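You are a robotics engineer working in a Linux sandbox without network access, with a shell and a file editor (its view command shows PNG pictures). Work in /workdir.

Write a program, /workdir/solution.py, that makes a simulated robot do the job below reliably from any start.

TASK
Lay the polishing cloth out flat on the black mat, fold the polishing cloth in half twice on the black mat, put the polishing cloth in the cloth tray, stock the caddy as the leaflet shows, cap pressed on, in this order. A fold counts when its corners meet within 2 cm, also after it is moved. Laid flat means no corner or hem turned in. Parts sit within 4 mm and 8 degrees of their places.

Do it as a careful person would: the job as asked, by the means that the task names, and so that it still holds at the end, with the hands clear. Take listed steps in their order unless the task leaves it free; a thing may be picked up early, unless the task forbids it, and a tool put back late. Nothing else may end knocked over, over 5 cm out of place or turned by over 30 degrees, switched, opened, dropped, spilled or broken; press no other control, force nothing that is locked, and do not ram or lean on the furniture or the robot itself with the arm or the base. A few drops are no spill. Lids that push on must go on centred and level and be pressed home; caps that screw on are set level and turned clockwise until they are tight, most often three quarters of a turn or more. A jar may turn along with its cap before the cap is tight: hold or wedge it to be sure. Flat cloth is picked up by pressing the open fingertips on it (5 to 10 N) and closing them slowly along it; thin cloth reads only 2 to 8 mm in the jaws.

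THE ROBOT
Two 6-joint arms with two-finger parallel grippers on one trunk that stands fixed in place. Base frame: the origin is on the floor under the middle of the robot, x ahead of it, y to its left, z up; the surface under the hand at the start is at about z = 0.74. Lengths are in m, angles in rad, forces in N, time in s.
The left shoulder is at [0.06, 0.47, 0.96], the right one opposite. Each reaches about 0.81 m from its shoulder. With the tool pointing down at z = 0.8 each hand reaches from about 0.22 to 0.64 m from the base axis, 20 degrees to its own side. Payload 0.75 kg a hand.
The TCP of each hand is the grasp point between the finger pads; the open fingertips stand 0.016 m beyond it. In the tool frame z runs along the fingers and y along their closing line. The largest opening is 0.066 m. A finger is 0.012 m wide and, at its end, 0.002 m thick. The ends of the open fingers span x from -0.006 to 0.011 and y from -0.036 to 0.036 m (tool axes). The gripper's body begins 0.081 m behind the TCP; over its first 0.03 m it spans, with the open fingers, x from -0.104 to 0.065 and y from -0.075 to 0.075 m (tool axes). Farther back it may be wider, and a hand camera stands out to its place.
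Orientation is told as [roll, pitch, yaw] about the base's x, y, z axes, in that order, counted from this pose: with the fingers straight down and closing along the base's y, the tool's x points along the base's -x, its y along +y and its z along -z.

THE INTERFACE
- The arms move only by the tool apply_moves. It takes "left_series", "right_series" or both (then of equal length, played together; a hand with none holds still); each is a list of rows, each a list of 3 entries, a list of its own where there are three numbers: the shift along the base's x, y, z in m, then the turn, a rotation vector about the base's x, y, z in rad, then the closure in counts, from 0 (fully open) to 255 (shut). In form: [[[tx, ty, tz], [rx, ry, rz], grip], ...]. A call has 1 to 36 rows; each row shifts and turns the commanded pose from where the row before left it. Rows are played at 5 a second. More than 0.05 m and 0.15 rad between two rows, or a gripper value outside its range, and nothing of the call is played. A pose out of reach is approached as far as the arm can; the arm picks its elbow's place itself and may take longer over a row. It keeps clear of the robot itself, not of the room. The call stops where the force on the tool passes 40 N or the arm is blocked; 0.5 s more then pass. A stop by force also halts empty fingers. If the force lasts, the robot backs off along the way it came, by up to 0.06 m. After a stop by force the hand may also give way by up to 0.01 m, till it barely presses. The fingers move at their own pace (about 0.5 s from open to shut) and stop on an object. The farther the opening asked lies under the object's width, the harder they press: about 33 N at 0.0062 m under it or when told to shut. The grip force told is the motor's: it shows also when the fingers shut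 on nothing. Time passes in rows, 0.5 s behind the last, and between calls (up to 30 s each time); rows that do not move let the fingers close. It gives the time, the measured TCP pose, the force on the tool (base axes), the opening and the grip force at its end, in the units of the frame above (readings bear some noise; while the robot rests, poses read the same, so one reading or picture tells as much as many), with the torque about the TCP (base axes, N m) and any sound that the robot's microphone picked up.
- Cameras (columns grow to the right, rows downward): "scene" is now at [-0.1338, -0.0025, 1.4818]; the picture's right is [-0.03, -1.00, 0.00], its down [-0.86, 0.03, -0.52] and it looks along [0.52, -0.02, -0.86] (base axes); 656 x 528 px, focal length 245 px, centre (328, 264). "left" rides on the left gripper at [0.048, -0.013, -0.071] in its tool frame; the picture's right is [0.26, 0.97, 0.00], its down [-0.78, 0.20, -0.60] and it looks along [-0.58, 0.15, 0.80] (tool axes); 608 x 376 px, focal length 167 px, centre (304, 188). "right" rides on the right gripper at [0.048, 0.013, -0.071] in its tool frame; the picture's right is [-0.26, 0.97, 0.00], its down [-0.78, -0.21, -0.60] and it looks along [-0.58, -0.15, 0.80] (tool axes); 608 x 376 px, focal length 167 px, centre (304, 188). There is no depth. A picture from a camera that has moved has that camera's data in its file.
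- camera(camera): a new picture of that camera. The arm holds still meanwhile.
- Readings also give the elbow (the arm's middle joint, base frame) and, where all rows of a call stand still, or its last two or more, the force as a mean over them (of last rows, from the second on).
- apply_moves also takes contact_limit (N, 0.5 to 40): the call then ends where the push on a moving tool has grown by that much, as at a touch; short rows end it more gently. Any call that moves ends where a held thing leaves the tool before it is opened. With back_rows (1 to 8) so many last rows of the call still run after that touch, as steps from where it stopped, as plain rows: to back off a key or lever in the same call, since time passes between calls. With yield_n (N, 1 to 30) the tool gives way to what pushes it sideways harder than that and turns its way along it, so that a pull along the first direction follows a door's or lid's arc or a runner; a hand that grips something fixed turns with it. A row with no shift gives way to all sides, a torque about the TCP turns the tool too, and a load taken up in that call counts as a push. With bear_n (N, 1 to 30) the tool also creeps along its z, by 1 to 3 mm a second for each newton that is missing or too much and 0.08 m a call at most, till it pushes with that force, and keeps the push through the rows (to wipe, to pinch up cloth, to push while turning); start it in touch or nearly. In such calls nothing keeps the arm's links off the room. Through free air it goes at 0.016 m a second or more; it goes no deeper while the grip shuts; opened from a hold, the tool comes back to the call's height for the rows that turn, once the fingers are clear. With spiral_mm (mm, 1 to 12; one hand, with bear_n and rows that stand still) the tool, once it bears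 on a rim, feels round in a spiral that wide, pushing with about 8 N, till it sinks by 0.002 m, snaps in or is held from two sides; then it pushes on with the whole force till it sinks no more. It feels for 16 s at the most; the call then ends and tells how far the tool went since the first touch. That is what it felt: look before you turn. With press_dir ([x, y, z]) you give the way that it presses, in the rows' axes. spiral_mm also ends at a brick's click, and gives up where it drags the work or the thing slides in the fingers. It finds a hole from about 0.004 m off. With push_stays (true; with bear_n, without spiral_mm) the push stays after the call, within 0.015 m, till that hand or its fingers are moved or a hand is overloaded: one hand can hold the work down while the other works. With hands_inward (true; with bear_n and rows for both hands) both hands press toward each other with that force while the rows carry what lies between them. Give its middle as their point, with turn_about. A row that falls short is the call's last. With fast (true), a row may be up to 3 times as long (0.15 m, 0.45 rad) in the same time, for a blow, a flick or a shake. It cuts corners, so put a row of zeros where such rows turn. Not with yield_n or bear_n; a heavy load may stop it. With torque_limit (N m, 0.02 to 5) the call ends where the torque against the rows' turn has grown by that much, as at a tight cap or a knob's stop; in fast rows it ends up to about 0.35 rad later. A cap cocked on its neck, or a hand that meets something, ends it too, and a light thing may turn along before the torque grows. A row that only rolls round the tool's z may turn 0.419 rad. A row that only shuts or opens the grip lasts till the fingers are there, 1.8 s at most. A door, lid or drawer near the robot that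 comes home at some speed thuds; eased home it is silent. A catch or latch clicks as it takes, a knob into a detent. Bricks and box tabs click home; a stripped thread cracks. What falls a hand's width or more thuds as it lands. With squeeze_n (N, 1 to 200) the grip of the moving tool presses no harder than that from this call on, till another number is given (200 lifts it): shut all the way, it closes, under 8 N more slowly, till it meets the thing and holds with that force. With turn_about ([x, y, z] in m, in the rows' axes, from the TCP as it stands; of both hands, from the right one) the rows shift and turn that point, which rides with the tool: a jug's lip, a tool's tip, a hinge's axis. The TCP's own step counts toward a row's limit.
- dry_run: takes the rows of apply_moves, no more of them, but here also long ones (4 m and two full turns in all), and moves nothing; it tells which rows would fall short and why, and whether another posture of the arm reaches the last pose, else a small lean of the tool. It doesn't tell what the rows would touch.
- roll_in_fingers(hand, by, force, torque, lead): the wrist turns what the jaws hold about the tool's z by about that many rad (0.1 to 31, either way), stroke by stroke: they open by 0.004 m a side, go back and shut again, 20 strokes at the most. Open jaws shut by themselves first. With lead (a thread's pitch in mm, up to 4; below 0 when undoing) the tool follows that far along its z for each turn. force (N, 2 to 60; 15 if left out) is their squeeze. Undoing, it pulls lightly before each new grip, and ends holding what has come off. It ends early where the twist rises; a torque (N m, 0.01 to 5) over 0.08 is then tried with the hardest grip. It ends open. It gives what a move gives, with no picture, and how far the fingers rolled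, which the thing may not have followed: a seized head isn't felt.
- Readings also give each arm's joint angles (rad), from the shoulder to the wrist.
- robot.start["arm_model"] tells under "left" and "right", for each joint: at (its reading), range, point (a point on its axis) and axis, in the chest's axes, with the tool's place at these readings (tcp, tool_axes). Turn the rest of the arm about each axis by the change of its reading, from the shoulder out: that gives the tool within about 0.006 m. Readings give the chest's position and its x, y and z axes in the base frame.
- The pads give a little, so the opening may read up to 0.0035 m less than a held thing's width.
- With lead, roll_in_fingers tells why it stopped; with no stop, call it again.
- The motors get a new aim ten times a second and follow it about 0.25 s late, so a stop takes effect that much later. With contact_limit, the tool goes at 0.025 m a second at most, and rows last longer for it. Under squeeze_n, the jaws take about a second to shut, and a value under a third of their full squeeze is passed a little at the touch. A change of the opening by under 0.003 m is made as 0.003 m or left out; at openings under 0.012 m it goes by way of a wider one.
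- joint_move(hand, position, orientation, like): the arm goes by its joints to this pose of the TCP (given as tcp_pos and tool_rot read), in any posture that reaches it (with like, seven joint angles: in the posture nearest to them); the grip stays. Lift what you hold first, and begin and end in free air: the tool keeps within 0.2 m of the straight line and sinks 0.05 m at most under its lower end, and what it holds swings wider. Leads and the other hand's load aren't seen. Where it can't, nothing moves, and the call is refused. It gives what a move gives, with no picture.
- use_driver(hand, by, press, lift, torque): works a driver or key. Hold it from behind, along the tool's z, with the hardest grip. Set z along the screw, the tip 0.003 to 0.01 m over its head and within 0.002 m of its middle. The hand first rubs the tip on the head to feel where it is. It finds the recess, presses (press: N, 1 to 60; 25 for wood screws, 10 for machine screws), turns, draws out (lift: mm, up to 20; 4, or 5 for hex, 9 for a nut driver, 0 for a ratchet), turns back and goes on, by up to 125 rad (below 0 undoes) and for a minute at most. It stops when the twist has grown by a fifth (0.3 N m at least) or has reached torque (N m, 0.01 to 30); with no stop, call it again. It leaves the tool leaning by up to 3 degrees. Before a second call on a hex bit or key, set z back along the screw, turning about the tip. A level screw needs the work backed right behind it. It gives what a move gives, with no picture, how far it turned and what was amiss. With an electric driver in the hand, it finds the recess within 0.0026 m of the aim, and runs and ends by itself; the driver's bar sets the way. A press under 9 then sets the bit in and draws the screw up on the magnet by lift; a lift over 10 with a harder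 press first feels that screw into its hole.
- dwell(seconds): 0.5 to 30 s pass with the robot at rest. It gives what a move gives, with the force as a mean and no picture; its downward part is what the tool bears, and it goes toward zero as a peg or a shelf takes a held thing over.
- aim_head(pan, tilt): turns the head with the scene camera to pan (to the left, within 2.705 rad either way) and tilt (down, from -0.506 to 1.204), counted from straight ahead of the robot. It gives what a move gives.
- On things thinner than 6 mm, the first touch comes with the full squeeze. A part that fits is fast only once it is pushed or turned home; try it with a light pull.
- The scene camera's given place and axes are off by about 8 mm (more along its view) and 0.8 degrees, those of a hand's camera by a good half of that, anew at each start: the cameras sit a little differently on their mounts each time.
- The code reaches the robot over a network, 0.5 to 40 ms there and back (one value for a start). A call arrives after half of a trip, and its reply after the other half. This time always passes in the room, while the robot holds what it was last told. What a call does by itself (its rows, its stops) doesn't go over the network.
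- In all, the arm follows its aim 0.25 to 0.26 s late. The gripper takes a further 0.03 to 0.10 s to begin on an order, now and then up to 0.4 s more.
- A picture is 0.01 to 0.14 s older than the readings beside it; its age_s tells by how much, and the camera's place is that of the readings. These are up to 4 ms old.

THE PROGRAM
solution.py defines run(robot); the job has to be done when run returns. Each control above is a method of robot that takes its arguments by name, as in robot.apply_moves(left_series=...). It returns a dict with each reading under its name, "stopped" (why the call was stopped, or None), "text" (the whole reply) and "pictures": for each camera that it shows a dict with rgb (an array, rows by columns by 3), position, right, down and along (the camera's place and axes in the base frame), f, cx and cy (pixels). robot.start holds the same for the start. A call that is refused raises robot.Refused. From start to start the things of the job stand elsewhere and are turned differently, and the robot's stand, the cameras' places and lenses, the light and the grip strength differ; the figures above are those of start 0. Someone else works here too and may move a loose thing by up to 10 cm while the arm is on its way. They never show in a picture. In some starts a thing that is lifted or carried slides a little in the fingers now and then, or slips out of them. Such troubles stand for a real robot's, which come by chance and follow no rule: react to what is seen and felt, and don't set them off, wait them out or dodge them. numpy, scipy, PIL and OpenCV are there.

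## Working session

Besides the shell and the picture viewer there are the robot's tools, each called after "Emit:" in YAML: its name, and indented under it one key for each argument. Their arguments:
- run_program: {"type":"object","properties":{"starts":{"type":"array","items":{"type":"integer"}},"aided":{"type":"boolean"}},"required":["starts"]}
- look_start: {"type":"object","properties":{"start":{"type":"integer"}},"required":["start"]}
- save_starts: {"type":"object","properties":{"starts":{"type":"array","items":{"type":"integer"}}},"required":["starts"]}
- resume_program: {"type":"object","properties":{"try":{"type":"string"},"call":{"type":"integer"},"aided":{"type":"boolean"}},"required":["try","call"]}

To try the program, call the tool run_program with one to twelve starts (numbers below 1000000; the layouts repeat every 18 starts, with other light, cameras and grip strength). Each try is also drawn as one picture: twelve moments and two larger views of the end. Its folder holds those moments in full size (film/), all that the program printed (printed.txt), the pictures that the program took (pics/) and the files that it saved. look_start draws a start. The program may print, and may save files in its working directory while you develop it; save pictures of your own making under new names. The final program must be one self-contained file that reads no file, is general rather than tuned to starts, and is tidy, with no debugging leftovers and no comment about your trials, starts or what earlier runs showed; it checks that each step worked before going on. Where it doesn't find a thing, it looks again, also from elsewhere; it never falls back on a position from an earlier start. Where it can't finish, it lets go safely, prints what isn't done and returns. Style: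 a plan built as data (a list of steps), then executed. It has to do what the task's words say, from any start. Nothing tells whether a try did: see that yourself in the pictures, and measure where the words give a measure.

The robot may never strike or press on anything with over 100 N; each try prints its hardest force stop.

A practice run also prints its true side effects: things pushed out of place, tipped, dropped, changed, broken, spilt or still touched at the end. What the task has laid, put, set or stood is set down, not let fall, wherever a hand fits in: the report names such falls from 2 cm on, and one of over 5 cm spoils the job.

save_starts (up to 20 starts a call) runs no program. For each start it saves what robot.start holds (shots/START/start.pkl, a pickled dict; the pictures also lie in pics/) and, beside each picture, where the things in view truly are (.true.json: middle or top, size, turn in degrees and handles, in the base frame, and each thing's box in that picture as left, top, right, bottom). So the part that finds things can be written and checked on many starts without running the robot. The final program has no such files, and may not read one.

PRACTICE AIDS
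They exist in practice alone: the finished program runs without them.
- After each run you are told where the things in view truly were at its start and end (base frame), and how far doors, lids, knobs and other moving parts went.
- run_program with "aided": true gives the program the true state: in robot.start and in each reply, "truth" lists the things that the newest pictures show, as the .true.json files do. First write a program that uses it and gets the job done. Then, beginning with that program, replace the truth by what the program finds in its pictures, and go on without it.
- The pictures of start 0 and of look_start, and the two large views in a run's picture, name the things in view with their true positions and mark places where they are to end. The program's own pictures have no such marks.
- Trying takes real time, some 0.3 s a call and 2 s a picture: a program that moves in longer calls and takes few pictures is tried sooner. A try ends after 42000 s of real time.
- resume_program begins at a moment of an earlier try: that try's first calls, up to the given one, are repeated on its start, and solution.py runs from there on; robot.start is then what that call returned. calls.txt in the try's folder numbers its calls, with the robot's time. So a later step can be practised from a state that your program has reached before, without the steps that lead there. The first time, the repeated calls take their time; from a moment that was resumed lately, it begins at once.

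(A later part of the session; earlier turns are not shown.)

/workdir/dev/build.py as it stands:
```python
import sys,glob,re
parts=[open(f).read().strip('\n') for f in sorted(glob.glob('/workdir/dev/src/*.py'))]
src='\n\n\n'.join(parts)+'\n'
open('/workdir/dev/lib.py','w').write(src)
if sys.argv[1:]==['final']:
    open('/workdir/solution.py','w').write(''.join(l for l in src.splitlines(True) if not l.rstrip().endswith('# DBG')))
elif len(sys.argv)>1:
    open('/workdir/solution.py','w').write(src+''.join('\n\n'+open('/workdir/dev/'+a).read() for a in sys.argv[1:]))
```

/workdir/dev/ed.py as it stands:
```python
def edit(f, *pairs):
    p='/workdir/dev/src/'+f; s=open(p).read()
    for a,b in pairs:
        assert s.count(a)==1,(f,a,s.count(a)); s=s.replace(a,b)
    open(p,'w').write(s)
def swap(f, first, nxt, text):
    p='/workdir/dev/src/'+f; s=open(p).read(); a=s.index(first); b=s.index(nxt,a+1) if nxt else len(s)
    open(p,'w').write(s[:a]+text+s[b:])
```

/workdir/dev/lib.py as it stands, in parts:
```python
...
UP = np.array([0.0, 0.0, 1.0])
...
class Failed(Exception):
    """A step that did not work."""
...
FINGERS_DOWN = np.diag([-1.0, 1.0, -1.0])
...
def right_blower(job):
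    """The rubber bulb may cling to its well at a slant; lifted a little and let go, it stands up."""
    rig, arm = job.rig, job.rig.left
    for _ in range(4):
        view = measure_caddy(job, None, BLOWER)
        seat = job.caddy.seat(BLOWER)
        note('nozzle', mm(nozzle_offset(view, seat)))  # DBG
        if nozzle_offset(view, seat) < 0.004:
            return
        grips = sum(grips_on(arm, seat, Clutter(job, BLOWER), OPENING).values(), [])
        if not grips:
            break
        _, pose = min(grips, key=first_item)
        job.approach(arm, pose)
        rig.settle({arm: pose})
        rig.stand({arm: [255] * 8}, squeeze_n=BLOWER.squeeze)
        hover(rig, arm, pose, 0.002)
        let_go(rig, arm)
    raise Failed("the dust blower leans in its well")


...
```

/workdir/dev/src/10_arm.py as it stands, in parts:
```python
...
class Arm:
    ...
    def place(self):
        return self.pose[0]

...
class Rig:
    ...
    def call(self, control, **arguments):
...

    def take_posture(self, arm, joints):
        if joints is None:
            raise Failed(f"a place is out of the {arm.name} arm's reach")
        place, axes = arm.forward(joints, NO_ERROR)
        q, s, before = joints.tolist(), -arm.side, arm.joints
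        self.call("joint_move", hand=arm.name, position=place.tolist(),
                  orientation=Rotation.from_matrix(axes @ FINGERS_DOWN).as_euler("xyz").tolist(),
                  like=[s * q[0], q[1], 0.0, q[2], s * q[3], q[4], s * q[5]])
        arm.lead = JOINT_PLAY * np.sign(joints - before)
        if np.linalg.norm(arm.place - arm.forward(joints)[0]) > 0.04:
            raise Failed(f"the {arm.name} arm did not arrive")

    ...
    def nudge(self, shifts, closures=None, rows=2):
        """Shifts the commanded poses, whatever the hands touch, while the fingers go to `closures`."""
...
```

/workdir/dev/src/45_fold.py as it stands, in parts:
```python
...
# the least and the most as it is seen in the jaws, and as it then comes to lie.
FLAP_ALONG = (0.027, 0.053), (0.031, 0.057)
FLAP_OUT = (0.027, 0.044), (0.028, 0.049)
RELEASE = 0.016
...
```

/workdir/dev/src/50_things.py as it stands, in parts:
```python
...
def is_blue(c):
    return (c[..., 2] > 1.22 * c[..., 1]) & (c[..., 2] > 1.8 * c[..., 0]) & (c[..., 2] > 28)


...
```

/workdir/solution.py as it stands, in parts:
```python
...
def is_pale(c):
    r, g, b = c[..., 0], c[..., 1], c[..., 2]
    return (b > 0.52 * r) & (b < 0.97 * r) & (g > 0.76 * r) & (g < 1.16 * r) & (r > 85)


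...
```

```bash
cd /workdir/dev && PYTHONPATH=. python3 - <<'EOF'
from ed import *
edit('10_arm.py',
("""    def take_posture(self, arm, joints):
        if joints is None:""",
"""    def take_posture(self, arm, joints):
        \"\"\"Lets the robot find its own way to a posture; where it finds none, again from a little higher.\"\"\"
        if joints is None:"""),
("""        self.call("joint_move", hand=arm.name, position=place.tolist(),
                  orientation=Rotation.from_matrix(axes @ FINGERS_DOWN).as_euler("xyz").tolist(),
                  like=[s * q[0], q[1], 0.0, q[2], s * q[3], q[4], s * q[5]])
""",
"""        for _ in range(4):
            with suppress(Failed):
                self.call("joint_move", hand=arm.name, position=place.tolist(),
                          orientation=Rotation.from_matrix(axes @ FINGERS_DOWN).as_euler("xyz").tolist(),
                          like=[s * q[0], q[1], 0.0, q[2], s * q[3], q[4], s * q[5]])
                break
            self.nudge({arm: 0.015 * UP})
        else:
            raise Failed(f"the {arm.name} arm found no way")
"""))
EOF
grep -n "take_posture" src/*.py; cd ..; python3 dev/r16.py '173*'; python3 dev/r20.py x '173*'; python3 dev/r20.py y '173*'; grep -n "def rough_caddy" -A22 dev/src/50_things.py
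```

```text
src/10_arm.py:266:                self.take_posture(arm, end)
src/10_arm.py:268:    def take_posture(self, arm, joints):
src/45_fold.py:187:        rig.take_posture(left, left.inverse(*tip_pose(tip + [0.02, 0.07, 0.1], axes), ROLLED_WRIST))
src/45_fold.py:368:    rig.take_posture(arm, above if above[4] < 0 else flipped(above))
675  -2   1   5  -1   6  -1 |  -3  -0  -3   1   0   0 |  -1  -1  -1   4   0   0 |  -6  -0   1   4   6  -1 |   3
676   4 -10  13 -13   4   2 |   0  -1   0   1   1  -0 |  -3   2  -7   6  -2  -0 |   2  -8   6  -6   3   2 |  10
678 -12   2  -9   8   4  -1 |   0  -0   0  -1   0  -0 | -12   3  -5   7  -2  -1 | -24   5 -14  14   2  -2 |   4
679  -8  -4   2  -5   5  -2 |   0   1   1   0  -0   1 |  -6   2  -6   8  -1  -3 | -14  -1  -2   3   4  -3 |   4
680  -0  -6  -1  -5   5   1 |   0   0   0   0   0   0 |  -4   1  -1   6  -1  -0 |  -4  -5  -2   1   4   1 |   9
681   2  -4  -4   2   6   0 |   0   0  -1   1  -0   1 |  -3  -4  -0   4  -5  -3 |  -1  -8  -5   7   1  -2 |  10
682   5  -5   4 -13   6   1 |   1   1   1   2   0   0 |  -1   5  -4   8  -0  -0 |   4   1   1  -3   6   0 |   3
683  -7  -5   8  -6   4  -1 |  -0  -0  -1  -0   0   0 |  -5   2  -6   9  -1  -1 | -13  -3   1   4   3  -2 |   3
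684  -2  -2  -0   2   2  -1 |   0  -0   0  -0   0   0 | -11   2  -5   8  -1  -1 | -13   1  -5  10   1  -2 |   4
685   1  -9   1 -11   5   0 |   0   1   0  -1  -1  -0 |  -2   5  -6  11  -1  -1 |  -1  -4  -5  -1   3  -1 |  11
686 -11  -5  -7  -3   2   1 |   0   0   1  -1   0  -1 |  -4   7  -1   8  -0   1 | -15   2  -7   4   2   1 |   3
f2: top-low, L4-L3, L2-L1 | pick | tow | tray | w
[-2.8 -4.1  1.1 -4.1  4.5 -0.1 -0.   0.  -0.2  0.2 -0.   0.1 -4.7  2.3 -3.8  7.1 -1.3 -0.8 -7.5 -1.8 -2.9  3.2  3.2 -0.8  5.8]
[5.7 3.6 6.1 6.3 1.4 1.1 0.9 0.4 1.1 0.9 0.4 0.5 3.5 2.7 2.3 2.  1.3 1.1 8.3 3.8 5.1 5.5 1.6 1.5 3.3]
173 675    -1    -0    43     1     6    14    38    39     3     3     0   -38     0     3    41     2    -4    -1    -3
173 676     3    -1    43    -4    -1     1    45    45     0     2    -6   -40    -1     1    39     2     7     0     4
173 677    -0    -0    43     2     7    11    41    40     2     3    -2   -36     0     1    37     0     3    -0     4
173 678     1    -2    46    -1     4    16    36    38    -2     3     0   -37    -1     6    34     1    -2    -0   -11
173 679    -4    -0    45    -2     3     6    45    45     2     2    -1   -43    -1     5    37     1    -3    -7    -8
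173 680     2    -3    45     0     8    12    40    39     2     3     0   -40     2     6    35    -2     4    -4    -0
173 681     3    -2    44     1     8    17    36    35     2     3    -0   -36    -0     1    37     1    -3    -4     2
173 682     2    -1    43     1     7    10    41    41     1     2    -1   -40     1     3    43     0     4    -0     5
173 683     1    -2    43     3     7    10    45    44     6     4     0   -43    -1     2    40     1     0     1    -7
173 684    -1    -1    46    -5     2     7    40    41     8     4    -5   -34     1     6    38    -2    -0     0    -2
173 685     0    -3    44    -3     4     7    43    43     4     4    -1   -41    -0     0    40     4     4     2     1
173 686     1    -1    46    -3     5    14    37    37     7     4    -1   -40     1     1    34     1    -9    -3   -12
          yaw hNear mouth aside mvArc mvGrp  flap flap2  hFar  rFar mvLow  goal  miss lowFl flapH drift   top   low   ERR
mean      0.5  -1.5  44.1  -1.0   5.0  10.5  40.5  40.4   2.9   3.1  -1.3 -39.0   0.1   3.0  38.0   0.8   0.1  -1.5  -2.3
sd        1.9   1.0   1.3   2.5   2.8   4.4   3.2   3.1   2.8   0.9   1.8   2.9   0.8   2.2   2.7   1.6   4.3   2.4   5.7
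corr     0.38 -0.13 -0.65  0.11  0.04 -0.33  0.18  0.12 -0.21 -0.45 -0.37  0.28  0.23 -0.28  0.58  0.02  0.74  0.26  1.00
173 675    -1     1     1     1    -4    -7   -33   -32    -6    -6     0   -40    -1     1    27     0    15    -1     1
173 676     3    -1     3    -4    -4    -7   -33   -32    -4    -4   -10   -42    -1    -0    21     1    13     0   -10
173 677    -0     2     4     2    -1   -13   -25   -26    -3    -3    -4   -38    -0     0    20    -1    12    -0    -6
173 678     1     1     1    -1    -1    -5   -35   -34    -1    -1     0   -45    -1    -1    30     0    15    -4     3
173 679    -4     4     2    -2    -4    -9   -31   -30    -4    -4    -2   -44    -1    -1    33    -0     9     2    -4
173 680     2    -1     0     0    -3   -13   -28   -29    -5    -5    -1   -42     1    -2    21    -3    11    -2    -6
173 681     3     1     1     1     3    -7   -34   -34    -3    -3    -0   -44    -0     2    29    -1    15     2    -4
173 682     2     0     5     1    -6    -9   -28   -27    -5    -5   -10   -32    -0     1    15    -2    11    -1    -5
173 683     1     0     0     3    -0   -12   -30   -31    -0    -0     0   -43    -1     5    30     3    16     1    -4
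173 684    -1     0     2    -5    -3   -11   -29   -28    -5    -5    -8   -38    -0     1    23    -1    14     0    -2
173 685     0    -0     4    -3    -4   -11   -25   -24    -3    -3    -6   -37    -2    -1    27     3     4     3   -10
173 686     1     0     1    -3    -3   -11   -28   -28    -1    -1    -3   -45    -1     2    19    -1    27     3    -5
          yaw hNear mouth aside mvArc mvGrp  flap flap2  hFar  rFar mvLow  goal  miss lowFl flapH drift   top   low   ERR
mean      0.5   0.5   2.1  -1.0  -2.5  -9.6 -29.8 -29.6  -3.3  -3.3  -3.7 -40.9  -0.7   0.6  24.5  -0.1  13.6   0.2  -4.3
sd        1.9   1.3   1.5   2.5   2.2   2.5   3.1   3.1   1.8   1.8   3.7   3.9   0.6   1.7   5.4   1.8   5.1   2.0   3.5
corr    -0.35  0.36 -0.45  0.14  0.18  0.44 -0.56 -0.55  0.02  0.02  0.50 -0.23 -0.05  0.11  0.34 -0.22  0.34 -0.53  1.00
246:def rough_caddy(view, room):
247-    """The caddy in the head's picture, whichever way round."""
248-    plan = table_plan(view, room, TABLE + 0.014, 0.002)
249-    white = ndimage.binary_fill_holes(ndimage.binary_closing(is_pale(plan.balanced) | is_blue(plan.balanced), iterations=3))
250-    best = (1.0, None)
251-    for part in blobs(ndimage.binary_opening(white & (plan.places[..., 1] < room.left), iterations=5), 1500):
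252-        middle, yaw, sides = box_around(plan.outline(part))
253-        miss = np.abs(np.sort(sides)[::-1] - CADDY_SIDES - 0.008).max() / 0.045
254-        yaw += np.pi / 2 * (sides[1] > sides[0])
255-        on_mat = room.mat_margin(middle + np.outer([-0.07, 0.07], heading(yaw))).max() > 0
256-        best = min(best, (miss, Caddy(at_height(middle, TABLE + 0.001 * on_mat), yaw)), key=first_item)
257-    return best[1]
258-
259-
260-def find_leaflet(view, room):
261-    """The nearest corner and the far left corner of the room that the leaflet takes up."""
262-    plan = Plan(view, TABLE, (room.mat[0] + 0.15, room.right + 0.02), (room.far - 0.03, room.left), 0.003)
263-    for part in blobs(ndimage.binary_opening(is_pale(plan.balanced), iterations=3), 600):
264-        places = plan.places[part]
265-        if places[:, 0].max() > room.far - 0.07 and np.ptp(places[:, 1]) > 0.2:
266-            return places.min(0), np.array([room.far, places[:, 1].max(), TABLE + 0.28])
267-    return np.array([room.far, room.right, TABLE]), np.array([room.far, room.left, TABLE + 0.28])
268-
```

```bash
cd /workdir/dev && PYTHONPATH=. python3 - <<'EOF'
from ed import *
edit('45_fold.py',
("FLAP_ALONG = (0.027, 0.053), (0.031, 0.057)","FLAP_ALONG = (0.027, 0.053), (0.025, 0.051)"),
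("FLAP_OUT = (0.027, 0.044), (0.028, 0.049)","FLAP_OUT = (0.027, 0.044), (0.026, 0.047)"))
edit('50_things.py',
("""    white = ndimage.binary_fill_holes(ndimage.binary_closing(is_pale(plan.balanced) | is_blue(plan.balanced), iterations=3))
""","""    white = is_pale(plan.balanced) | is_blue(plan.balanced)
    white = ndimage.binary_fill_holes(ndimage.binary_closing(white, iterations=3))
"""))
EOF
cd .. && rm -f v/lock*; python3 dev/build.py final && python3 dev/lint.py; wc -l solution.py; grep -c DBG solution.py; df -h /workdir | tail -1
```

```text
lines 2498 long: []
blank runs [] trailing []
unused locals set_down {'held'}
unused locals put_cap_on {'held'}
2498 solution.py
0
/dev/vda        252G  6.0G   76G   8% /
```

Emit:
run_program:
  starts: [687,688,689,690,691,692,693,694,695,696,697,698]

```text
start 687: the program ran to its end; ended at 775 s after 528 calls; force stops 0; side effects: none; picture: runs/174_start687/film.png
truly, at the start (base frame, m): polishing cloth middle [0.396, 0.272, 0.743], its own corners [[0.224, 0.409, 0.741], [0.261, 0.109, 0.743], [0.56, 0.15, 0.751], [0.527, 0.436, 0.741]], 100% lying open; black mat top [0.455, -0.05, 0.742], turned -90.0 degrees; cloth tray top [0.388, -0.415, 0.744], turned -90.0 degrees; cleaning caddy middle [0.555, 0.283, 0.756], turned -100.0 degrees; dropper bottle middle [0.709, -0.347, 0.78], turned -117.0 degrees; dust blower middle [0.411, -0.589, 0.797], turned 131.0 degrees; swab tube middle [0.656, -0.523, 0.78], turned -160.0 degrees; dropper cap middle [0.55, -0.29, 0.75], turned 29.0 degrees; cloth tray middle [0.388, -0.415, 0.752], turned -90.0 degrees
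truly, at the end (base frame, m): polishing cloth middle [0.393, -0.417, 0.749], its own corners [[0.325, -0.345, 0.752], [0.33, -0.337, 0.745], [0.329, -0.332, 0.748], [0.333, -0.342, 0.749]], 28% lying open; black mat top [0.455, -0.05, 0.742], turned -90.0 degrees; cloth tray top [0.388, -0.415, 0.744], turned -90.0 degrees; cleaning caddy middle [0.555, 0.283, 0.756], turned -100.0 degrees; dropper bottle middle [0.565, 0.335, 0.792], turned -90.0 degrees; dust blower middle [0.555, 0.279, 0.809], turned 40.0 degrees; swab tube middle [0.545, 0.226, 0.792], turned -159.0 degrees; dropper cap middle [0.565, 0.335, 0.826], turned -14.0 degrees; cloth tray middle [0.388, -0.415, 0.752], turned -90.0 degrees
Looking again for the dropper cap: the cap is not where it was.
All done.

start 688: the program ran to its end; ended at 843 s after 576 calls; force stops 0; side effects: none; picture: runs/174_start688/film.png
truly, at the start (base frame, m): polishing cloth middle [0.359, 0.364, 0.74], its own corners [[0.184, 0.476, 0.708], [0.245, 0.184, 0.741], [0.538, 0.256, 0.742], [0.463, 0.548, 0.741]], 100% lying open; black mat top [0.455, -0.05, 0.742], turned -90.0 degrees; cloth tray top [0.405, -0.406, 0.744], turned -100.0 degrees; cleaning caddy middle [0.551, 0.295, 0.756], turned 95.0 degrees; dropper bottle middle [0.582, -0.495, 0.78], turned 120.0 degrees; dust blower middle [0.616, -0.421, 0.797], turned -32.0 degrees; swab tube middle [0.551, -0.568, 0.78], turned 48.0 degrees; dropper cap middle [0.608, -0.346, 0.75], turned 62.0 degrees; cloth tray middle [0.405, -0.406, 0.752], turned -100.0 degrees
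truly, at the end (base frame, m): polishing cloth middle [0.402, -0.403, 0.749], its own corners [[0.339, -0.321, 0.749], [0.354, -0.321, 0.745], [0.35, -0.316, 0.747], [0.356, -0.308, 0.75]], 27% lying open; black mat top [0.455, -0.05, 0.742], turned -90.0 degrees; cloth tray top [0.405, -0.406, 0.744], turned -100.0 degrees; cleaning caddy middle [0.55, 0.292, 0.756], turned 94.0 degrees; dropper bottle middle [0.554, 0.24, 0.792], turned 118.0 degrees; dust blower middle [0.549, 0.295, 0.809], turned -17.0 degrees; swab tube middle [0.546, 0.35, 0.792], turned 82.0 degrees; dropper cap middle [0.554, 0.24, 0.826], turned 147.0 degrees; cloth tray middle [0.405, -0.406, 0.752], turned -100.0 degrees
All done.

start 689: the program ran to its end; ended at 795 s after 533 calls; force stops 0; side effects: none; picture: runs/174_start689/film.png
truly, at the start (base frame, m): polishing cloth middle [0.409, 0.319, 0.741], its own corners [[0.254, 0.477, 0.741], [0.251, 0.175, 0.741], [0.555, 0.167, 0.742], [0.558, 0.467, 0.741]], 100% lying open; black mat top [0.455, -0.05, 0.742], turned -90.0 degrees; cloth tray top [0.38, -0.397, 0.744], turned -94.0 degrees; cleaning caddy middle [0.594, 0.324, 0.756], turned 98.0 degrees; dropper bottle middle [0.705, -0.269, 0.78], turned 14.0 degrees; dust blower middle [0.714, -0.375, 0.797], turned 174.0 degrees; swab tube middle [0.567, -0.531, 0.78], turned 108.0 degrees; dropper cap middle [0.612, -0.306, 0.75], turned 33.0 degrees; cloth tray middle [0.38, -0.397, 0.752], turned -94.0 degrees
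truly, at the end (base frame, m): polishing cloth middle [0.383, -0.395, 0.749], its own corners [[0.319, -0.314, 0.75], [0.321, -0.318, 0.745], [0.323, -0.316, 0.747], [0.32, -0.311, 0.748]], 26% lying open; black mat top [0.455, -0.05, 0.742], turned -90.0 degrees; cloth tray top [0.38, -0.397, 0.744], turned -94.0 degrees; cleaning caddy middle [0.594, 0.323, 0.756], turned 98.0 degrees; dropper bottle middle [0.602, 0.271, 0.792], turned 60.0 degrees; dust blower middle [0.592, 0.329, 0.811], turned -112.0 degrees; swab tube middle [0.586, 0.381, 0.792], turned 108.0 degrees; dropper cap middle [0.602, 0.271, 0.826], turned 149.0 degrees; cloth tray middle [0.38, -0.397, 0.752], turned -94.0 degrees
All done.

start 690: the program ran to its end; ended at 729 s after 479 calls; force stops 0; side effects: none; picture: runs/174_start690/film.png
truly, at the start (base frame, m): polishing cloth middle [0.333, 0.284, 0.739], its own corners [[0.195, 0.444, 0.712], [0.194, 0.141, 0.707], [0.476, 0.131, 0.744], [0.481, 0.433, 0.741]], 100% lying open; black mat top [0.455, -0.05, 0.742], turned -90.0 degrees; cloth tray top [0.365, -0.395, 0.744], turned -90.0 degrees; cleaning caddy middle [0.591, 0.314, 0.756], turned 40.0 degrees; dropper bottle middle [0.611, -0.399, 0.78], turned -141.0 degrees; dust blower middle [0.501, -0.579, 0.797], turned -57.0 degrees; swab tube middle [0.602, -0.299, 0.78], turned -66.0 degrees; dropper cap middle [0.647, -0.464, 0.75], turned -48.0 degrees; cloth tray middle [0.365, -0.395, 0.752], turned -90.0 degrees
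truly, at the end (base frame, m): polishing cloth middle [0.375, -0.393, 0.749], its own corners [[0.312, -0.317, 0.75], [0.315, -0.308, 0.745], [0.317, -0.304, 0.747], [0.318, -0.313, 0.749]], 27% lying open; black mat top [0.455, -0.05, 0.742], turned -90.0 degrees; cloth tray top [0.365, -0.395, 0.744], turned -90.0 degrees; cleaning caddy middle [0.591, 0.314, 0.756], turned 40.0 degrees; dropper bottle middle [0.55, 0.281, 0.792], turned -141.0 degrees; dust blower middle [0.594, 0.316, 0.809], turned -146.0 degrees; swab tube middle [0.635, 0.353, 0.792], turned -21.0 degrees; dropper cap middle [0.55, 0.281, 0.826], turned -30.0 degrees; cloth tray middle [0.365, -0.395, 0.752], turned -90.0 degrees
All done.

start 691: the program ran to its end; ended at 832 s after 543 calls; force stops 0; side effects: none; picture: runs/174_start691/film.png
truly, at the start (base frame, m): polishing cloth middle [0.383, 0.274, 0.742], its own corners [[0.263, 0.46, 0.741], [0.201, 0.164, 0.74], [0.495, 0.096, 0.744], [0.547, 0.388, 0.775]], 100% lying open; black mat top [0.455, -0.05, 0.742], turned -90.0 degrees; cloth tray top [0.373, -0.416, 0.744], turned -93.0 degrees; cleaning caddy middle [0.571, 0.316, 0.756], turned 100.0 degrees; dropper bottle middle [0.59, -0.338, 0.78], turned 133.0 degrees; dust blower middle [0.572, -0.589, 0.797], turned -32.0 degrees; swab tube middle [0.599, -0.509, 0.78], turned -102.0 degrees; dropper cap middle [0.652, -0.345, 0.75], turned -81.0 degrees; cloth tray middle [0.373, -0.416, 0.752], turned -93.0 degrees
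truly, at the end (base frame, m): polishing cloth middle [0.37, -0.417, 0.748], its own corners [[0.302, -0.333, 0.749], [0.307, -0.34, 0.745], [0.308, -0.341, 0.747], [0.311, -0.333, 0.749]], 26% lying open; black mat top [0.455, -0.05, 0.742], turned -90.0 degrees; cloth tray top [0.373, -0.416, 0.744], turned -93.0 degrees; cleaning caddy middle [0.571, 0.316, 0.756], turned 100.0 degrees; dropper bottle middle [0.58, 0.265, 0.792], turned 135.0 degrees; dust blower middle [0.57, 0.321, 0.809], turned 15.0 degrees; swab tube middle [0.561, 0.374, 0.792], turned -102.0 degrees; dropper cap middle [0.58, 0.265, 0.826], turned 145.0 degrees; cloth tray middle [0.373, -0.416, 0.752], turned -93.0 degrees
Looking again for the dropper cap: the cap is not where it was.
All done.

start 692: the program ran to its end; ended at 796 s after 522 calls; force stops 0; side effects: none; picture: runs/174_start692/film.png
truly, at the start (base frame, m): polishing cloth middle [0.363, 0.347, 0.741], its own corners [[0.224, 0.52, 0.741], [0.193, 0.219, 0.736], [0.493, 0.181, 0.742], [0.525, 0.482, 0.741]], 100% lying open; black mat top [0.455, -0.05, 0.742], turned -90.0 degrees; cloth tray top [0.375, -0.396, 0.744], turned -87.0 degrees; cleaning caddy middle [0.609, 0.339, 0.756], turned 52.0 degrees; dropper bottle middle [0.566, -0.418, 0.78], turned 56.0 degrees; dust blower middle [0.505, -0.565, 0.797], turned -72.0 degrees; swab tube middle [0.727, -0.376, 0.78], turned 8.0 degrees; dropper cap middle [0.556, -0.346, 0.75], turned 36.0 degrees; cloth tray middle [0.375, -0.396, 0.752], turned -87.0 degrees
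truly, at the end (base frame, m): polishing cloth middle [0.371, -0.396, 0.75], its own corners [[0.298, -0.323, 0.75], [0.297, -0.332, 0.745], [0.298, -0.329, 0.746], [0.297, -0.321, 0.748]], 26% lying open; black mat top [0.455, -0.05, 0.742], turned -90.0 degrees; cloth tray top [0.375, -0.396, 0.744], turned -87.0 degrees; cleaning caddy middle [0.61, 0.341, 0.756], turned 53.0 degrees; dropper bottle middle [0.579, 0.298, 0.792], turned 56.0 degrees; dust blower middle [0.614, 0.345, 0.811], turned 28.0 degrees; swab tube middle [0.645, 0.387, 0.792], turned 68.0 degrees; dropper cap middle [0.579, 0.298, 0.826], turned 3.0 degrees; cloth tray middle [0.375, -0.396, 0.752], turned -87.0 degrees
Looking again for the dropper cap: the dropper cap is not where it was.
All done.

start 693: the program ran to its end; ended at 895 s after 564 calls; force stops 0; side effects: none; picture: runs/174_start693/film.png
truly, at the start (base frame, m): polishing cloth middle [0.35, 0.335, 0.74], its own corners [[0.223, 0.517, 0.741], [0.19, 0.22, 0.706], [0.468, 0.161, 0.743], [0.521, 0.458, 0.741]], 100% lying open; black mat top [0.455, -0.05, 0.742], turned -90.0 degrees; cloth tray top [0.394, -0.402, 0.744], turned -95.0 degrees; cleaning caddy middle [0.578, 0.24, 0.756], turned -138.0 degrees; dropper bottle middle [0.579, -0.333, 0.78], turned -178.0 degrees; dust blower middle [0.579, -0.467, 0.797], turned 62.0 degrees; swab tube middle [0.652, -0.556, 0.78], turned -134.0 degrees; dropper cap middle [0.582, -0.547, 0.75], turned -125.0 degrees; cloth tray middle [0.394, -0.402, 0.752], turned -95.0 degrees
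truly, at the end (base frame, m): polishing cloth middle [0.393, -0.396, 0.749], its own corners [[0.331, -0.324, 0.75], [0.325, -0.318, 0.745], [0.326, -0.313, 0.748], [0.328, -0.322, 0.749]], 27% lying open; black mat top [0.455, -0.05, 0.742], turned -90.0 degrees; cloth tray top [0.394, -0.402, 0.744], turned -95.0 degrees; cleaning caddy middle [0.579, 0.241, 0.756], turned -139.0 degrees; dropper bottle middle [0.62, 0.275, 0.792], turned -170.0 degrees; dust blower middle [0.577, 0.237, 0.809], turned 91.0 degrees; swab tube middle [0.535, 0.202, 0.792], turned -100.0 degrees; dropper cap middle [0.62, 0.275, 0.826], turned 15.0 degrees; cloth tray middle [0.394, -0.402, 0.752], turned -95.0 degrees
All done.

start 694: the program ran to its end; ended at 766 s after 492 calls; force stops 0; side effects: none; picture: runs/174_start694/film.png
truly, at the start (base frame, m): polishing cloth middle [0.418, 0.292, 0.743], its own corners [[0.298, 0.476, 0.741], [0.238, 0.181, 0.741], [0.534, 0.117, 0.744], [0.588, 0.389, 0.744]], 100% lying open; black mat top [0.455, -0.05, 0.742], turned -90.0 degrees; cloth tray top [0.408, -0.408, 0.744], turned -95.0 degrees; cleaning caddy middle [0.598, 0.298, 0.756], turned 126.0 degrees; dropper bottle middle [0.617, -0.411, 0.78], turned 164.0 degrees; dust blower middle [0.481, -0.591, 0.797], turned -20.0 degrees; swab tube middle [0.666, -0.576, 0.78], turned 98.0 degrees; dropper cap middle [0.685, -0.323, 0.75], turned 83.0 degrees; cloth tray middle [0.408, -0.408, 0.752], turned -95.0 degrees
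truly, at the end (base frame, m): polishing cloth middle [0.42, -0.409, 0.75], its own corners [[0.356, -0.326, 0.749], [0.368, -0.326, 0.745], [0.367, -0.324, 0.748], [0.363, -0.33, 0.748]], 27% lying open; black mat top [0.455, -0.05, 0.742], turned -90.0 degrees; cloth tray top [0.408, -0.408, 0.744], turned -95.0 degrees; cleaning caddy middle [0.592, 0.299, 0.756], turned 124.0 degrees; dropper bottle middle [0.621, 0.255, 0.792], turned 165.0 degrees; dust blower middle [0.591, 0.302, 0.809], turned -79.0 degrees; swab tube middle [0.561, 0.347, 0.792], turned 159.0 degrees; dropper cap middle [0.621, 0.255, 0.826], turned 136.0 degrees; cloth tray middle [0.408, -0.408, 0.752], turned -95.0 degrees
All done.

start 695: the program ran to its end; ended at 799 s after 521 calls; force stops 0; side effects: none; picture: runs/174_start695/film.png
truly, at the start (base frame, m): polishing cloth middle [0.35, 0.292, 0.74], its own corners [[0.216, 0.469, 0.741], [0.188, 0.169, 0.713], [0.475, 0.123, 0.742], [0.516, 0.422, 0.741]], 100% lying open; black mat top [0.455, -0.1, 0.742], turned -90.0 degrees; cloth tray top [0.373, -0.461, 0.744], turned -88.0 degrees; cleaning caddy middle [0.615, 0.242, 0.756], turned -178.0 degrees; dropper bottle middle [0.527, -0.577, 0.78], turned 100.0 degrees; dust blower middle [0.695, -0.478, 0.797], turned -38.0 degrees; swab tube middle [0.597, -0.456, 0.78], turned -54.0 degrees; dropper cap middle [0.632, -0.402, 0.75], turned -170.0 degrees; cloth tray middle [0.373, -0.461, 0.752], turned -88.0 degrees
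truly, at the end (base frame, m): polishing cloth middle [0.381, -0.458, 0.749], its own corners [[0.307, -0.381, 0.75], [0.31, -0.388, 0.745], [0.313, -0.385, 0.747], [0.309, -0.39, 0.748]], 26% lying open; black mat top [0.455, -0.1, 0.742], turned -90.0 degrees; cloth tray top [0.373, -0.461, 0.744], turned -88.0 degrees; cleaning caddy middle [0.615, 0.242, 0.756], turned -178.0 degrees; dropper bottle middle [0.669, 0.244, 0.792], turned 86.0 degrees; dust blower middle [0.611, 0.243, 0.809], turned 7.0 degrees; swab tube middle [0.557, 0.241, 0.792], turned -39.0 degrees; dropper cap middle [0.669, 0.244, 0.826], turned 119.0 degrees; cloth tray middle [0.373, -0.461, 0.752], turned -88.0 degrees
All done.

start 696: the program ran to its end; ended at 776 s after 508 calls; force stops 0; side effects: none; picture: runs/174_start696/film.png
truly, at the start (base frame, m): polishing cloth middle [0.349, 0.283, 0.74], its own corners [[0.189, 0.424, 0.716], [0.208, 0.123, 0.741], [0.51, 0.147, 0.742], [0.481, 0.448, 0.741]], 100% lying open; black mat top [0.455, -0.1, 0.742], turned -90.0 degrees; cloth tray top [0.368, -0.452, 0.744], turned -88.0 degrees; cleaning caddy middle [0.593, 0.322, 0.756], turned -171.0 degrees; dropper bottle middle [0.646, -0.459, 0.78], turned 123.0 degrees; dust blower middle [0.528, -0.578, 0.797], turned 176.0 degrees; swab tube middle [0.45, -0.627, 0.78], turned -31.0 degrees; dropper cap middle [0.686, -0.524, 0.75], turned -96.0 degrees; cloth tray middle [0.368, -0.452, 0.752], turned -88.0 degrees
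truly, at the end (base frame, m): polishing cloth middle [0.374, -0.446, 0.749], its own corners [[0.315, -0.371, 0.75], [0.301, -0.373, 0.745], [0.301, -0.371, 0.747], [0.315, -0.371, 0.748]], 27% lying open; black mat top [0.455, -0.1, 0.742], turned -90.0 degrees; cloth tray top [0.368, -0.452, 0.744], turned -88.0 degrees; cleaning caddy middle [0.593, 0.322, 0.756], turned -171.0 degrees; dropper bottle middle [0.646, 0.33, 0.792], turned 123.0 degrees; dust blower middle [0.59, 0.322, 0.809], turned -133.0 degrees; swab tube middle [0.536, 0.313, 0.792], turned 2.0 degrees; dropper cap middle [0.646, 0.33, 0.826], turned 15.0 degrees; cloth tray middle [0.368, -0.452, 0.752], turned -88.0 degrees
All done.

start 697: the program ran to its end; ended at 790 s after 551 calls; force stops 0; side effects: none; picture: runs/174_start697/film.png
truly, at the start (base frame, m): polishing cloth middle [0.355, 0.367, 0.74], its own corners [[0.24, 0.557, 0.741], [0.191, 0.264, 0.702], [0.462, 0.185, 0.742], [0.533, 0.479, 0.741]], 100% lying open; black mat top [0.455, -0.05, 0.742], turned -90.0 degrees; cloth tray top [0.408, -0.308, 0.745], turned 87.0 degrees; cleaning caddy middle [0.537, 0.284, 0.756], turned -101.0 degrees; dropper bottle middle [0.512, -0.464, 0.78], turned 158.0 degrees; dust blower middle [0.656, -0.552, 0.797], turned 6.0 degrees; swab tube middle [0.441, -0.505, 0.78], turned -87.0 degrees; dropper cap middle [0.684, -0.435, 0.75], turned 91.0 degrees; cloth tray middle [0.408, -0.308, 0.753], turned 87.0 degrees
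truly, at the end (base frame, m): polishing cloth middle [0.411, -0.308, 0.75], its own corners [[0.344, -0.228, 0.752], [0.344, -0.234, 0.747], [0.349, -0.232, 0.749], [0.343, -0.229, 0.75]], 26% lying open; black mat top [0.455, -0.05, 0.742], turned -90.0 degrees; cloth tray top [0.408, -0.308, 0.745], turned 87.0 degrees; cleaning caddy middle [0.538, 0.284, 0.756], turned -102.0 degrees; dropper bottle middle [0.549, 0.336, 0.792], turned 157.0 degrees; dust blower middle [0.537, 0.279, 0.809], turned 80.0 degrees; swab tube middle [0.525, 0.228, 0.792], turned -89.0 degrees; dropper cap middle [0.549, 0.336, 0.826], turned -179.0 degrees; cloth tray middle [0.408, -0.308, 0.753], turned 87.0 degrees
All done.

start 698: the program ran to its end; ended at 839 s after 562 calls; force stops 0; side effects: none; picture: runs/174_start698/film.png
truly, at the start (base frame, m): polishing cloth middle [0.339, 0.299, 0.74], its own corners [[0.195, 0.463, 0.726], [0.191, 0.161, 0.712], [0.479, 0.142, 0.745], [0.492, 0.444, 0.741]], 100% lying open; black mat top [0.455, -0.05, 0.742], turned -90.0 degrees; cloth tray top [0.373, -0.397, 0.744], turned -94.0 degrees; cleaning caddy middle [0.558, 0.228, 0.757], turned 66.0 degrees; dropper bottle middle [0.442, -0.601, 0.78], turned -68.0 degrees; dust blower middle [0.59, -0.461, 0.797], turned 141.0 degrees; swab tube middle [0.623, -0.374, 0.78], turned 97.0 degrees; dropper cap middle [0.529, -0.528, 0.75], turned -117.0 degrees; cloth tray middle [0.373, -0.397, 0.752], turned -94.0 degrees
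truly, at the end (base frame, m): polishing cloth middle [0.375, -0.398, 0.749], its own corners [[0.324, -0.31, 0.749], [0.311, -0.319, 0.745], [0.315, -0.315, 0.747], [0.318, -0.311, 0.749]], 27% lying open; black mat top [0.455, -0.05, 0.742], turned -90.0 degrees; cloth tray top [0.373, -0.397, 0.744], turned -94.0 degrees; cleaning caddy middle [0.562, 0.228, 0.757], turned 66.0 degrees; dropper bottle middle [0.541, 0.18, 0.794], turned -177.0 degrees; dust blower middle [0.564, 0.232, 0.81], turned 145.0 degrees; swab tube middle [0.585, 0.281, 0.793], turned 95.0 degrees; dropper cap middle [0.541, 0.18, 0.828], turned -15.0 degrees; cloth tray middle [0.373, -0.397, 0.752], turned -94.0 degrees
All done.
```

```bash
cd /workdir; cp solution.py dev/solution_174.py
```

```text
(no output)
```

View /workdir/runs/174_start689/film.png

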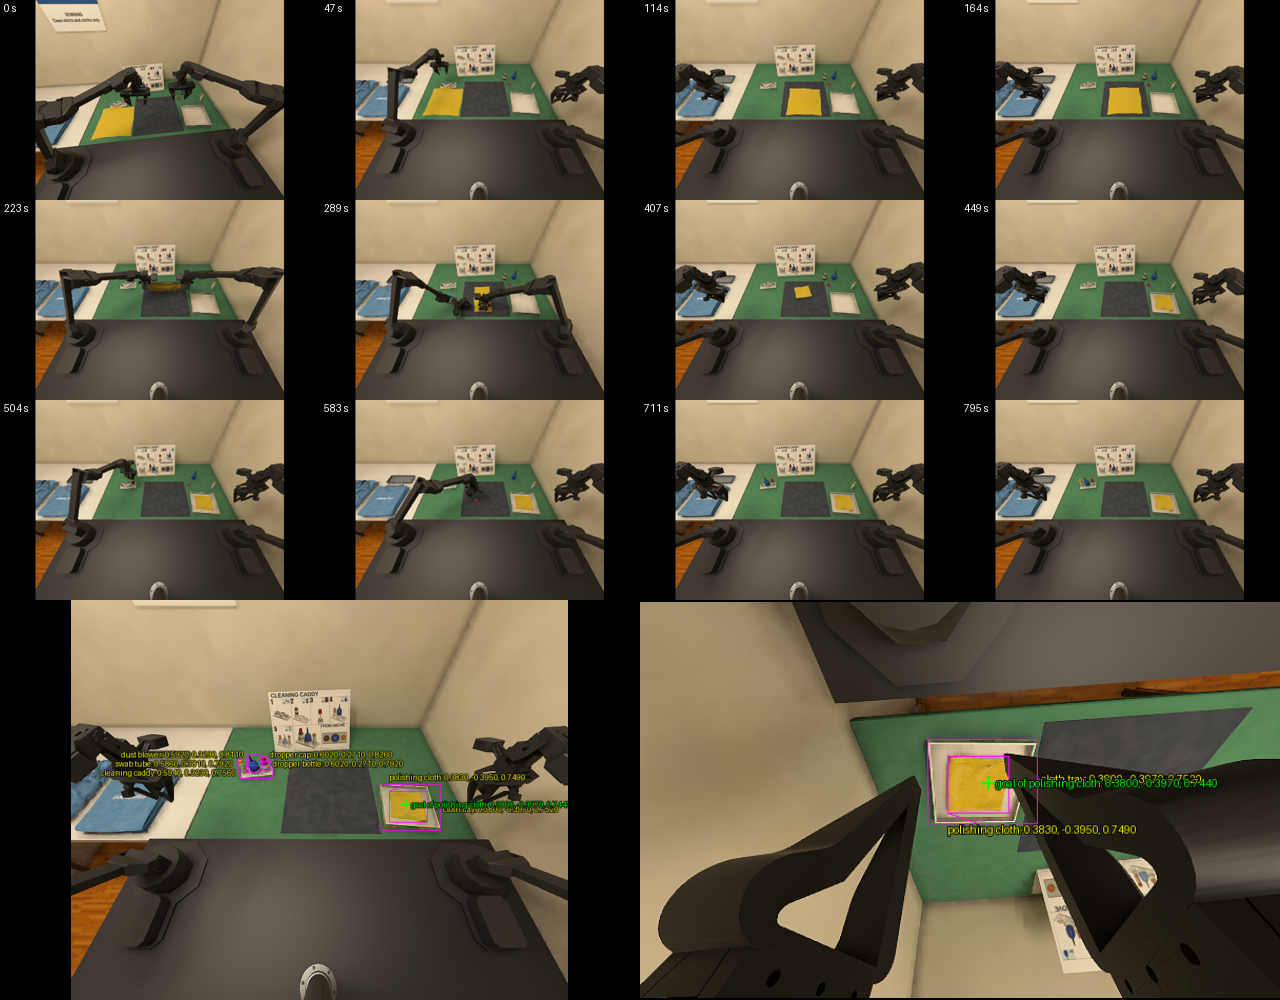

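```bash
cd /workdir && grep -n "def nozzle_offset" -A62 dev/src/60_stock.py; for s in 689 692 690; do ls runs/174_start$s/pics/*.png | tail -4; done; cat dev/mont.py | head -30
```

```text
runs/174_start689/pics/547_left.png
runs/174_start689/pics/566_scene.png
runs/174_start689/pics/570_left.png
runs/174_start689/pics/574_left.png
runs/174_start692/pics/538_scene.png
runs/174_start692/pics/542_left.png
runs/174_start692/pics/546_left.png
runs/174_start692/pics/564_left.png
runs/174_start690/pics/494_left.png
runs/174_start690/pics/512_scene.png
runs/174_start690/pics/516_left.png
runs/174_start690/pics/520_left.png
import sys,cv2,numpy as np,glob
cols=int(sys.argv[1]); ims=[]
for a in sys.argv[2:]:
    r,ns=a.split(':')
    for n in ns.split(','):
        f=glob.glob(f'/workdir/runs/{r}/pics/{int(n):03d}_*.png')[0]; im=cv2.resize(cv2.imread(f),(608,376)); cv2.putText(im,r[-3:]+' '+n,(4,16),0,.55,(0,0,255),2); ims.append(im)
while len(ims)%cols: ims.append(ims[0]*0)
cv2.imwrite('/workdir/v/a.png',np.vstack([np.hstack(ims[i:i+cols]) for i in range(0,len(ims),cols)]))
```

```bash
cd /workdir && grep -n "nozzle_offset" dev/src/*.py; f=$(grep -l "def nozzle_offset" dev/src/*.py); grep -n "def nozzle_offset" -A22 $f; f=$(grep -l "def right_blower" dev/src/*.py); grep -n "def right_blower" -A32 $f; python3 dev/mont.py 2 174_start689:570,574 174_start692:546,564 174_start690:516,520
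```

```text
dev/src/50_things.py:137:def nozzle_offset(view, blower):
dev/src/60_stock.py:304:        note('nozzle', mm(nozzle_offset(view, seat)))  # DBG
dev/src/60_stock.py:305:        if nozzle_offset(view, seat) < 0.004:
137:def nozzle_offset(view, blower):
138-    """How far the dark root of the blower's nozzle lies from its place on the blue bulb."""
139-    shifts = np.array([(x, y, 0.0) for x, y in itertools.product(np.arange(-0.014, 0.0145, 0.001), repeat=2)])
140-    rings = blower.at(0.071) + shifts[:, None, None] + np.multiply.outer([0.002, 0.0035, 0.006, 0.007], ROUND)
141-    return np.linalg.norm(shifts[np.argmax(is_blue(view.colours(rings)).mean(2) @ [-1, -1, 1, 1])])
142-
143-
144-def mark_reach(view, blob, colour):
145-    """How far a coloured blob reaches in the picture toward all sides, finer than a pixel."""
146-    tint = view.balanced @ ([0.0, -1.1, 1.0] if colour is is_blue else [1.0, -1.25, 0.0])
147-    near = cv2.dilate(blob.astype(np.uint8), np.ones((5, 5))) > 0
148-    pixels = (np.argwhere(near)[:, None, ::-1] + np.mgrid[-1:2, -1:2].reshape(2, -1).T / 3).reshape(-1, 2)
149-    core = np.argwhere(ndimage.binary_erosion(blob))[:, ::-1]
150-    return (np.r_[pixels[sample(tint, pixels) > 0.3 * np.median(tint[blob])], core] @ ROUND[:, :2].T).max(0)
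151-
152-
153-def fit_mark(view, reach, placed, guess):
154-    """Varies the numbers that `placed` turns into a part till its mark covers the blob."""
155-    def miss(numbers):
156-        model = (view.pixels(placed(numbers[1:]).mark_points()) @ ROUND[:, :2].T).max(0)
157-        return np.r_[model + numbers[0] - reach, numbers[0] + 0.5]
158-    fit = least_squares(miss, np.r_[0.0, guess], loss="cauchy", f_scale=0.7, x_scale="jac", max_nfev=30)
159-    return placed(fit.x[1:]), float(np.median(np.abs(fit.fun)))
298:def right_blower(job):
299-    """The rubber bulb may cling to its well at a slant; lifted a little and let go, it stands up."""
300-    rig, arm = job.rig, job.rig.left
301-    for _ in range(4):
302-        view = measure_caddy(job, None, BLOWER)
303-        seat = job.caddy.seat(BLOWER)
304-        note('nozzle', mm(nozzle_offset(view, seat)))  # DBG
305-        if nozzle_offset(view, seat) < 0.004:
306-            return
307-        grips = sum(grips_on(arm, seat, Clutter(job, BLOWER), OPENING).values(), [])
308-        if not grips:
309-            break
310-        _, pose = min(grips, key=first_item)
311-        job.approach(arm, pose)
312-        rig.settle({arm: pose})
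313-        rig.stand({arm: [255] * 8}, squeeze_n=BLOWER.squeeze)
314-        hover(rig, arm, pose, 0.002)
315-        let_go(rig, arm)
316-    raise Failed("the dust blower leans in its well")
```

View /workdir/v/a.png

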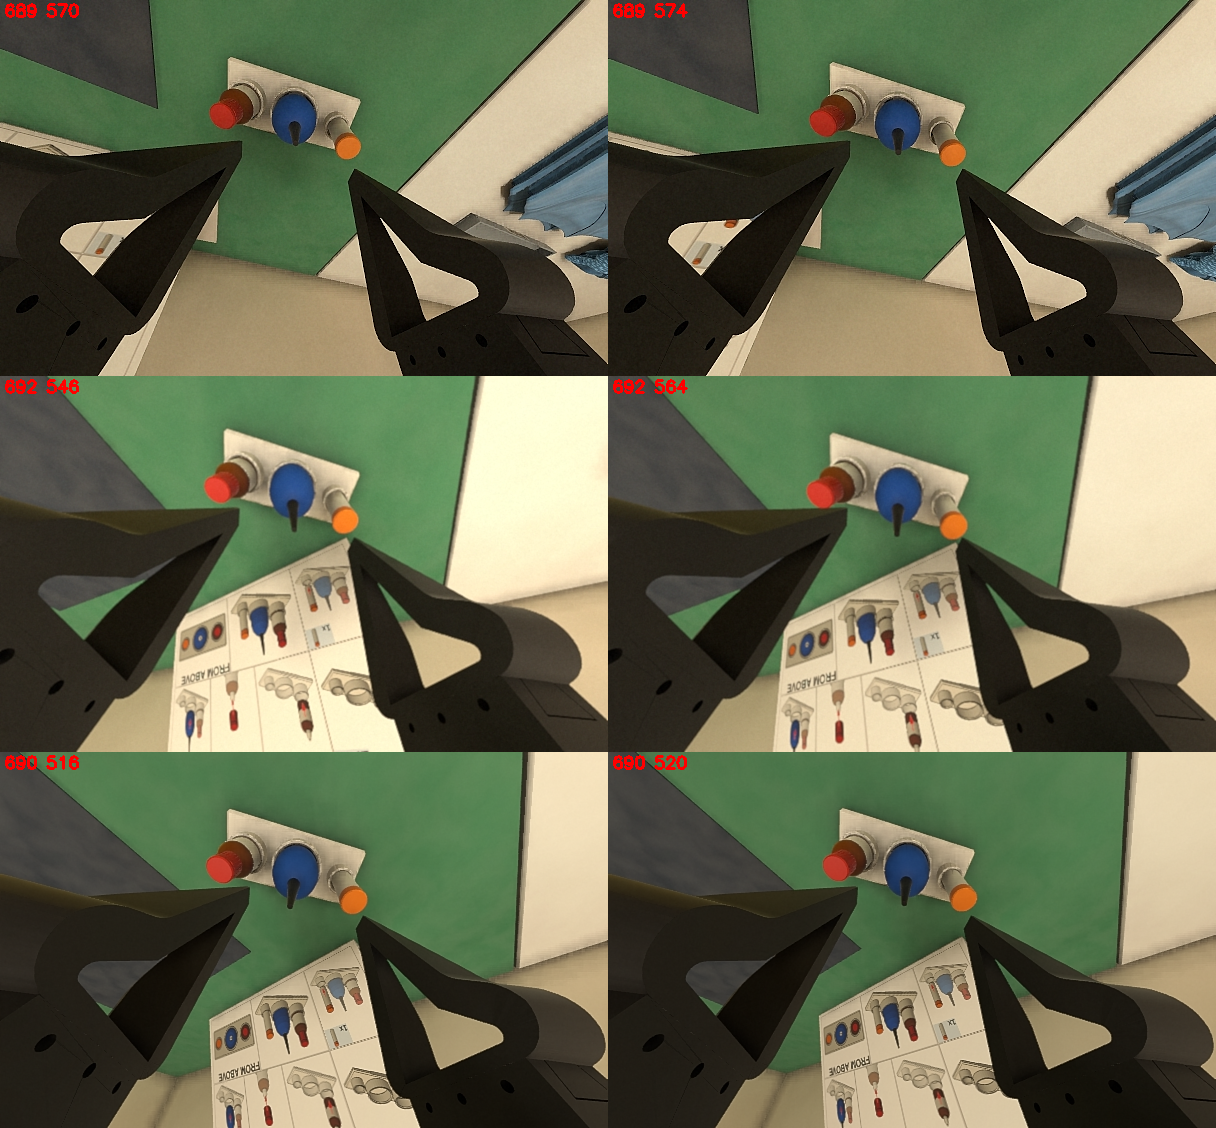

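```bash
cd /workdir && cat dev/x45.py; cat dev/xh.py | head -70; rm -f v/lock*; python3 dev/build.py dbg.py xh.py xc.py x45.py
```

```text
VARS = [{}]
def main(robot):
    V = variant() % len(VARS); globals().update(VARS[V]); say('V%d' % V); STOP[0] = True
    try:
        job = JOB[0] = Job(Spy(robot)); undone = execute(job, PLAN); clear_hands(job); seated(job); say(undone)
    except SystemError: pass
    finally: print(' | '.join(LINE))
def variant():
    for i in range(100):
        try:
            os.close(os.open('/workdir/v/lock%d' % i, os.O_CREAT | os.O_EXCL)); return i
        except FileExistsError: pass
```

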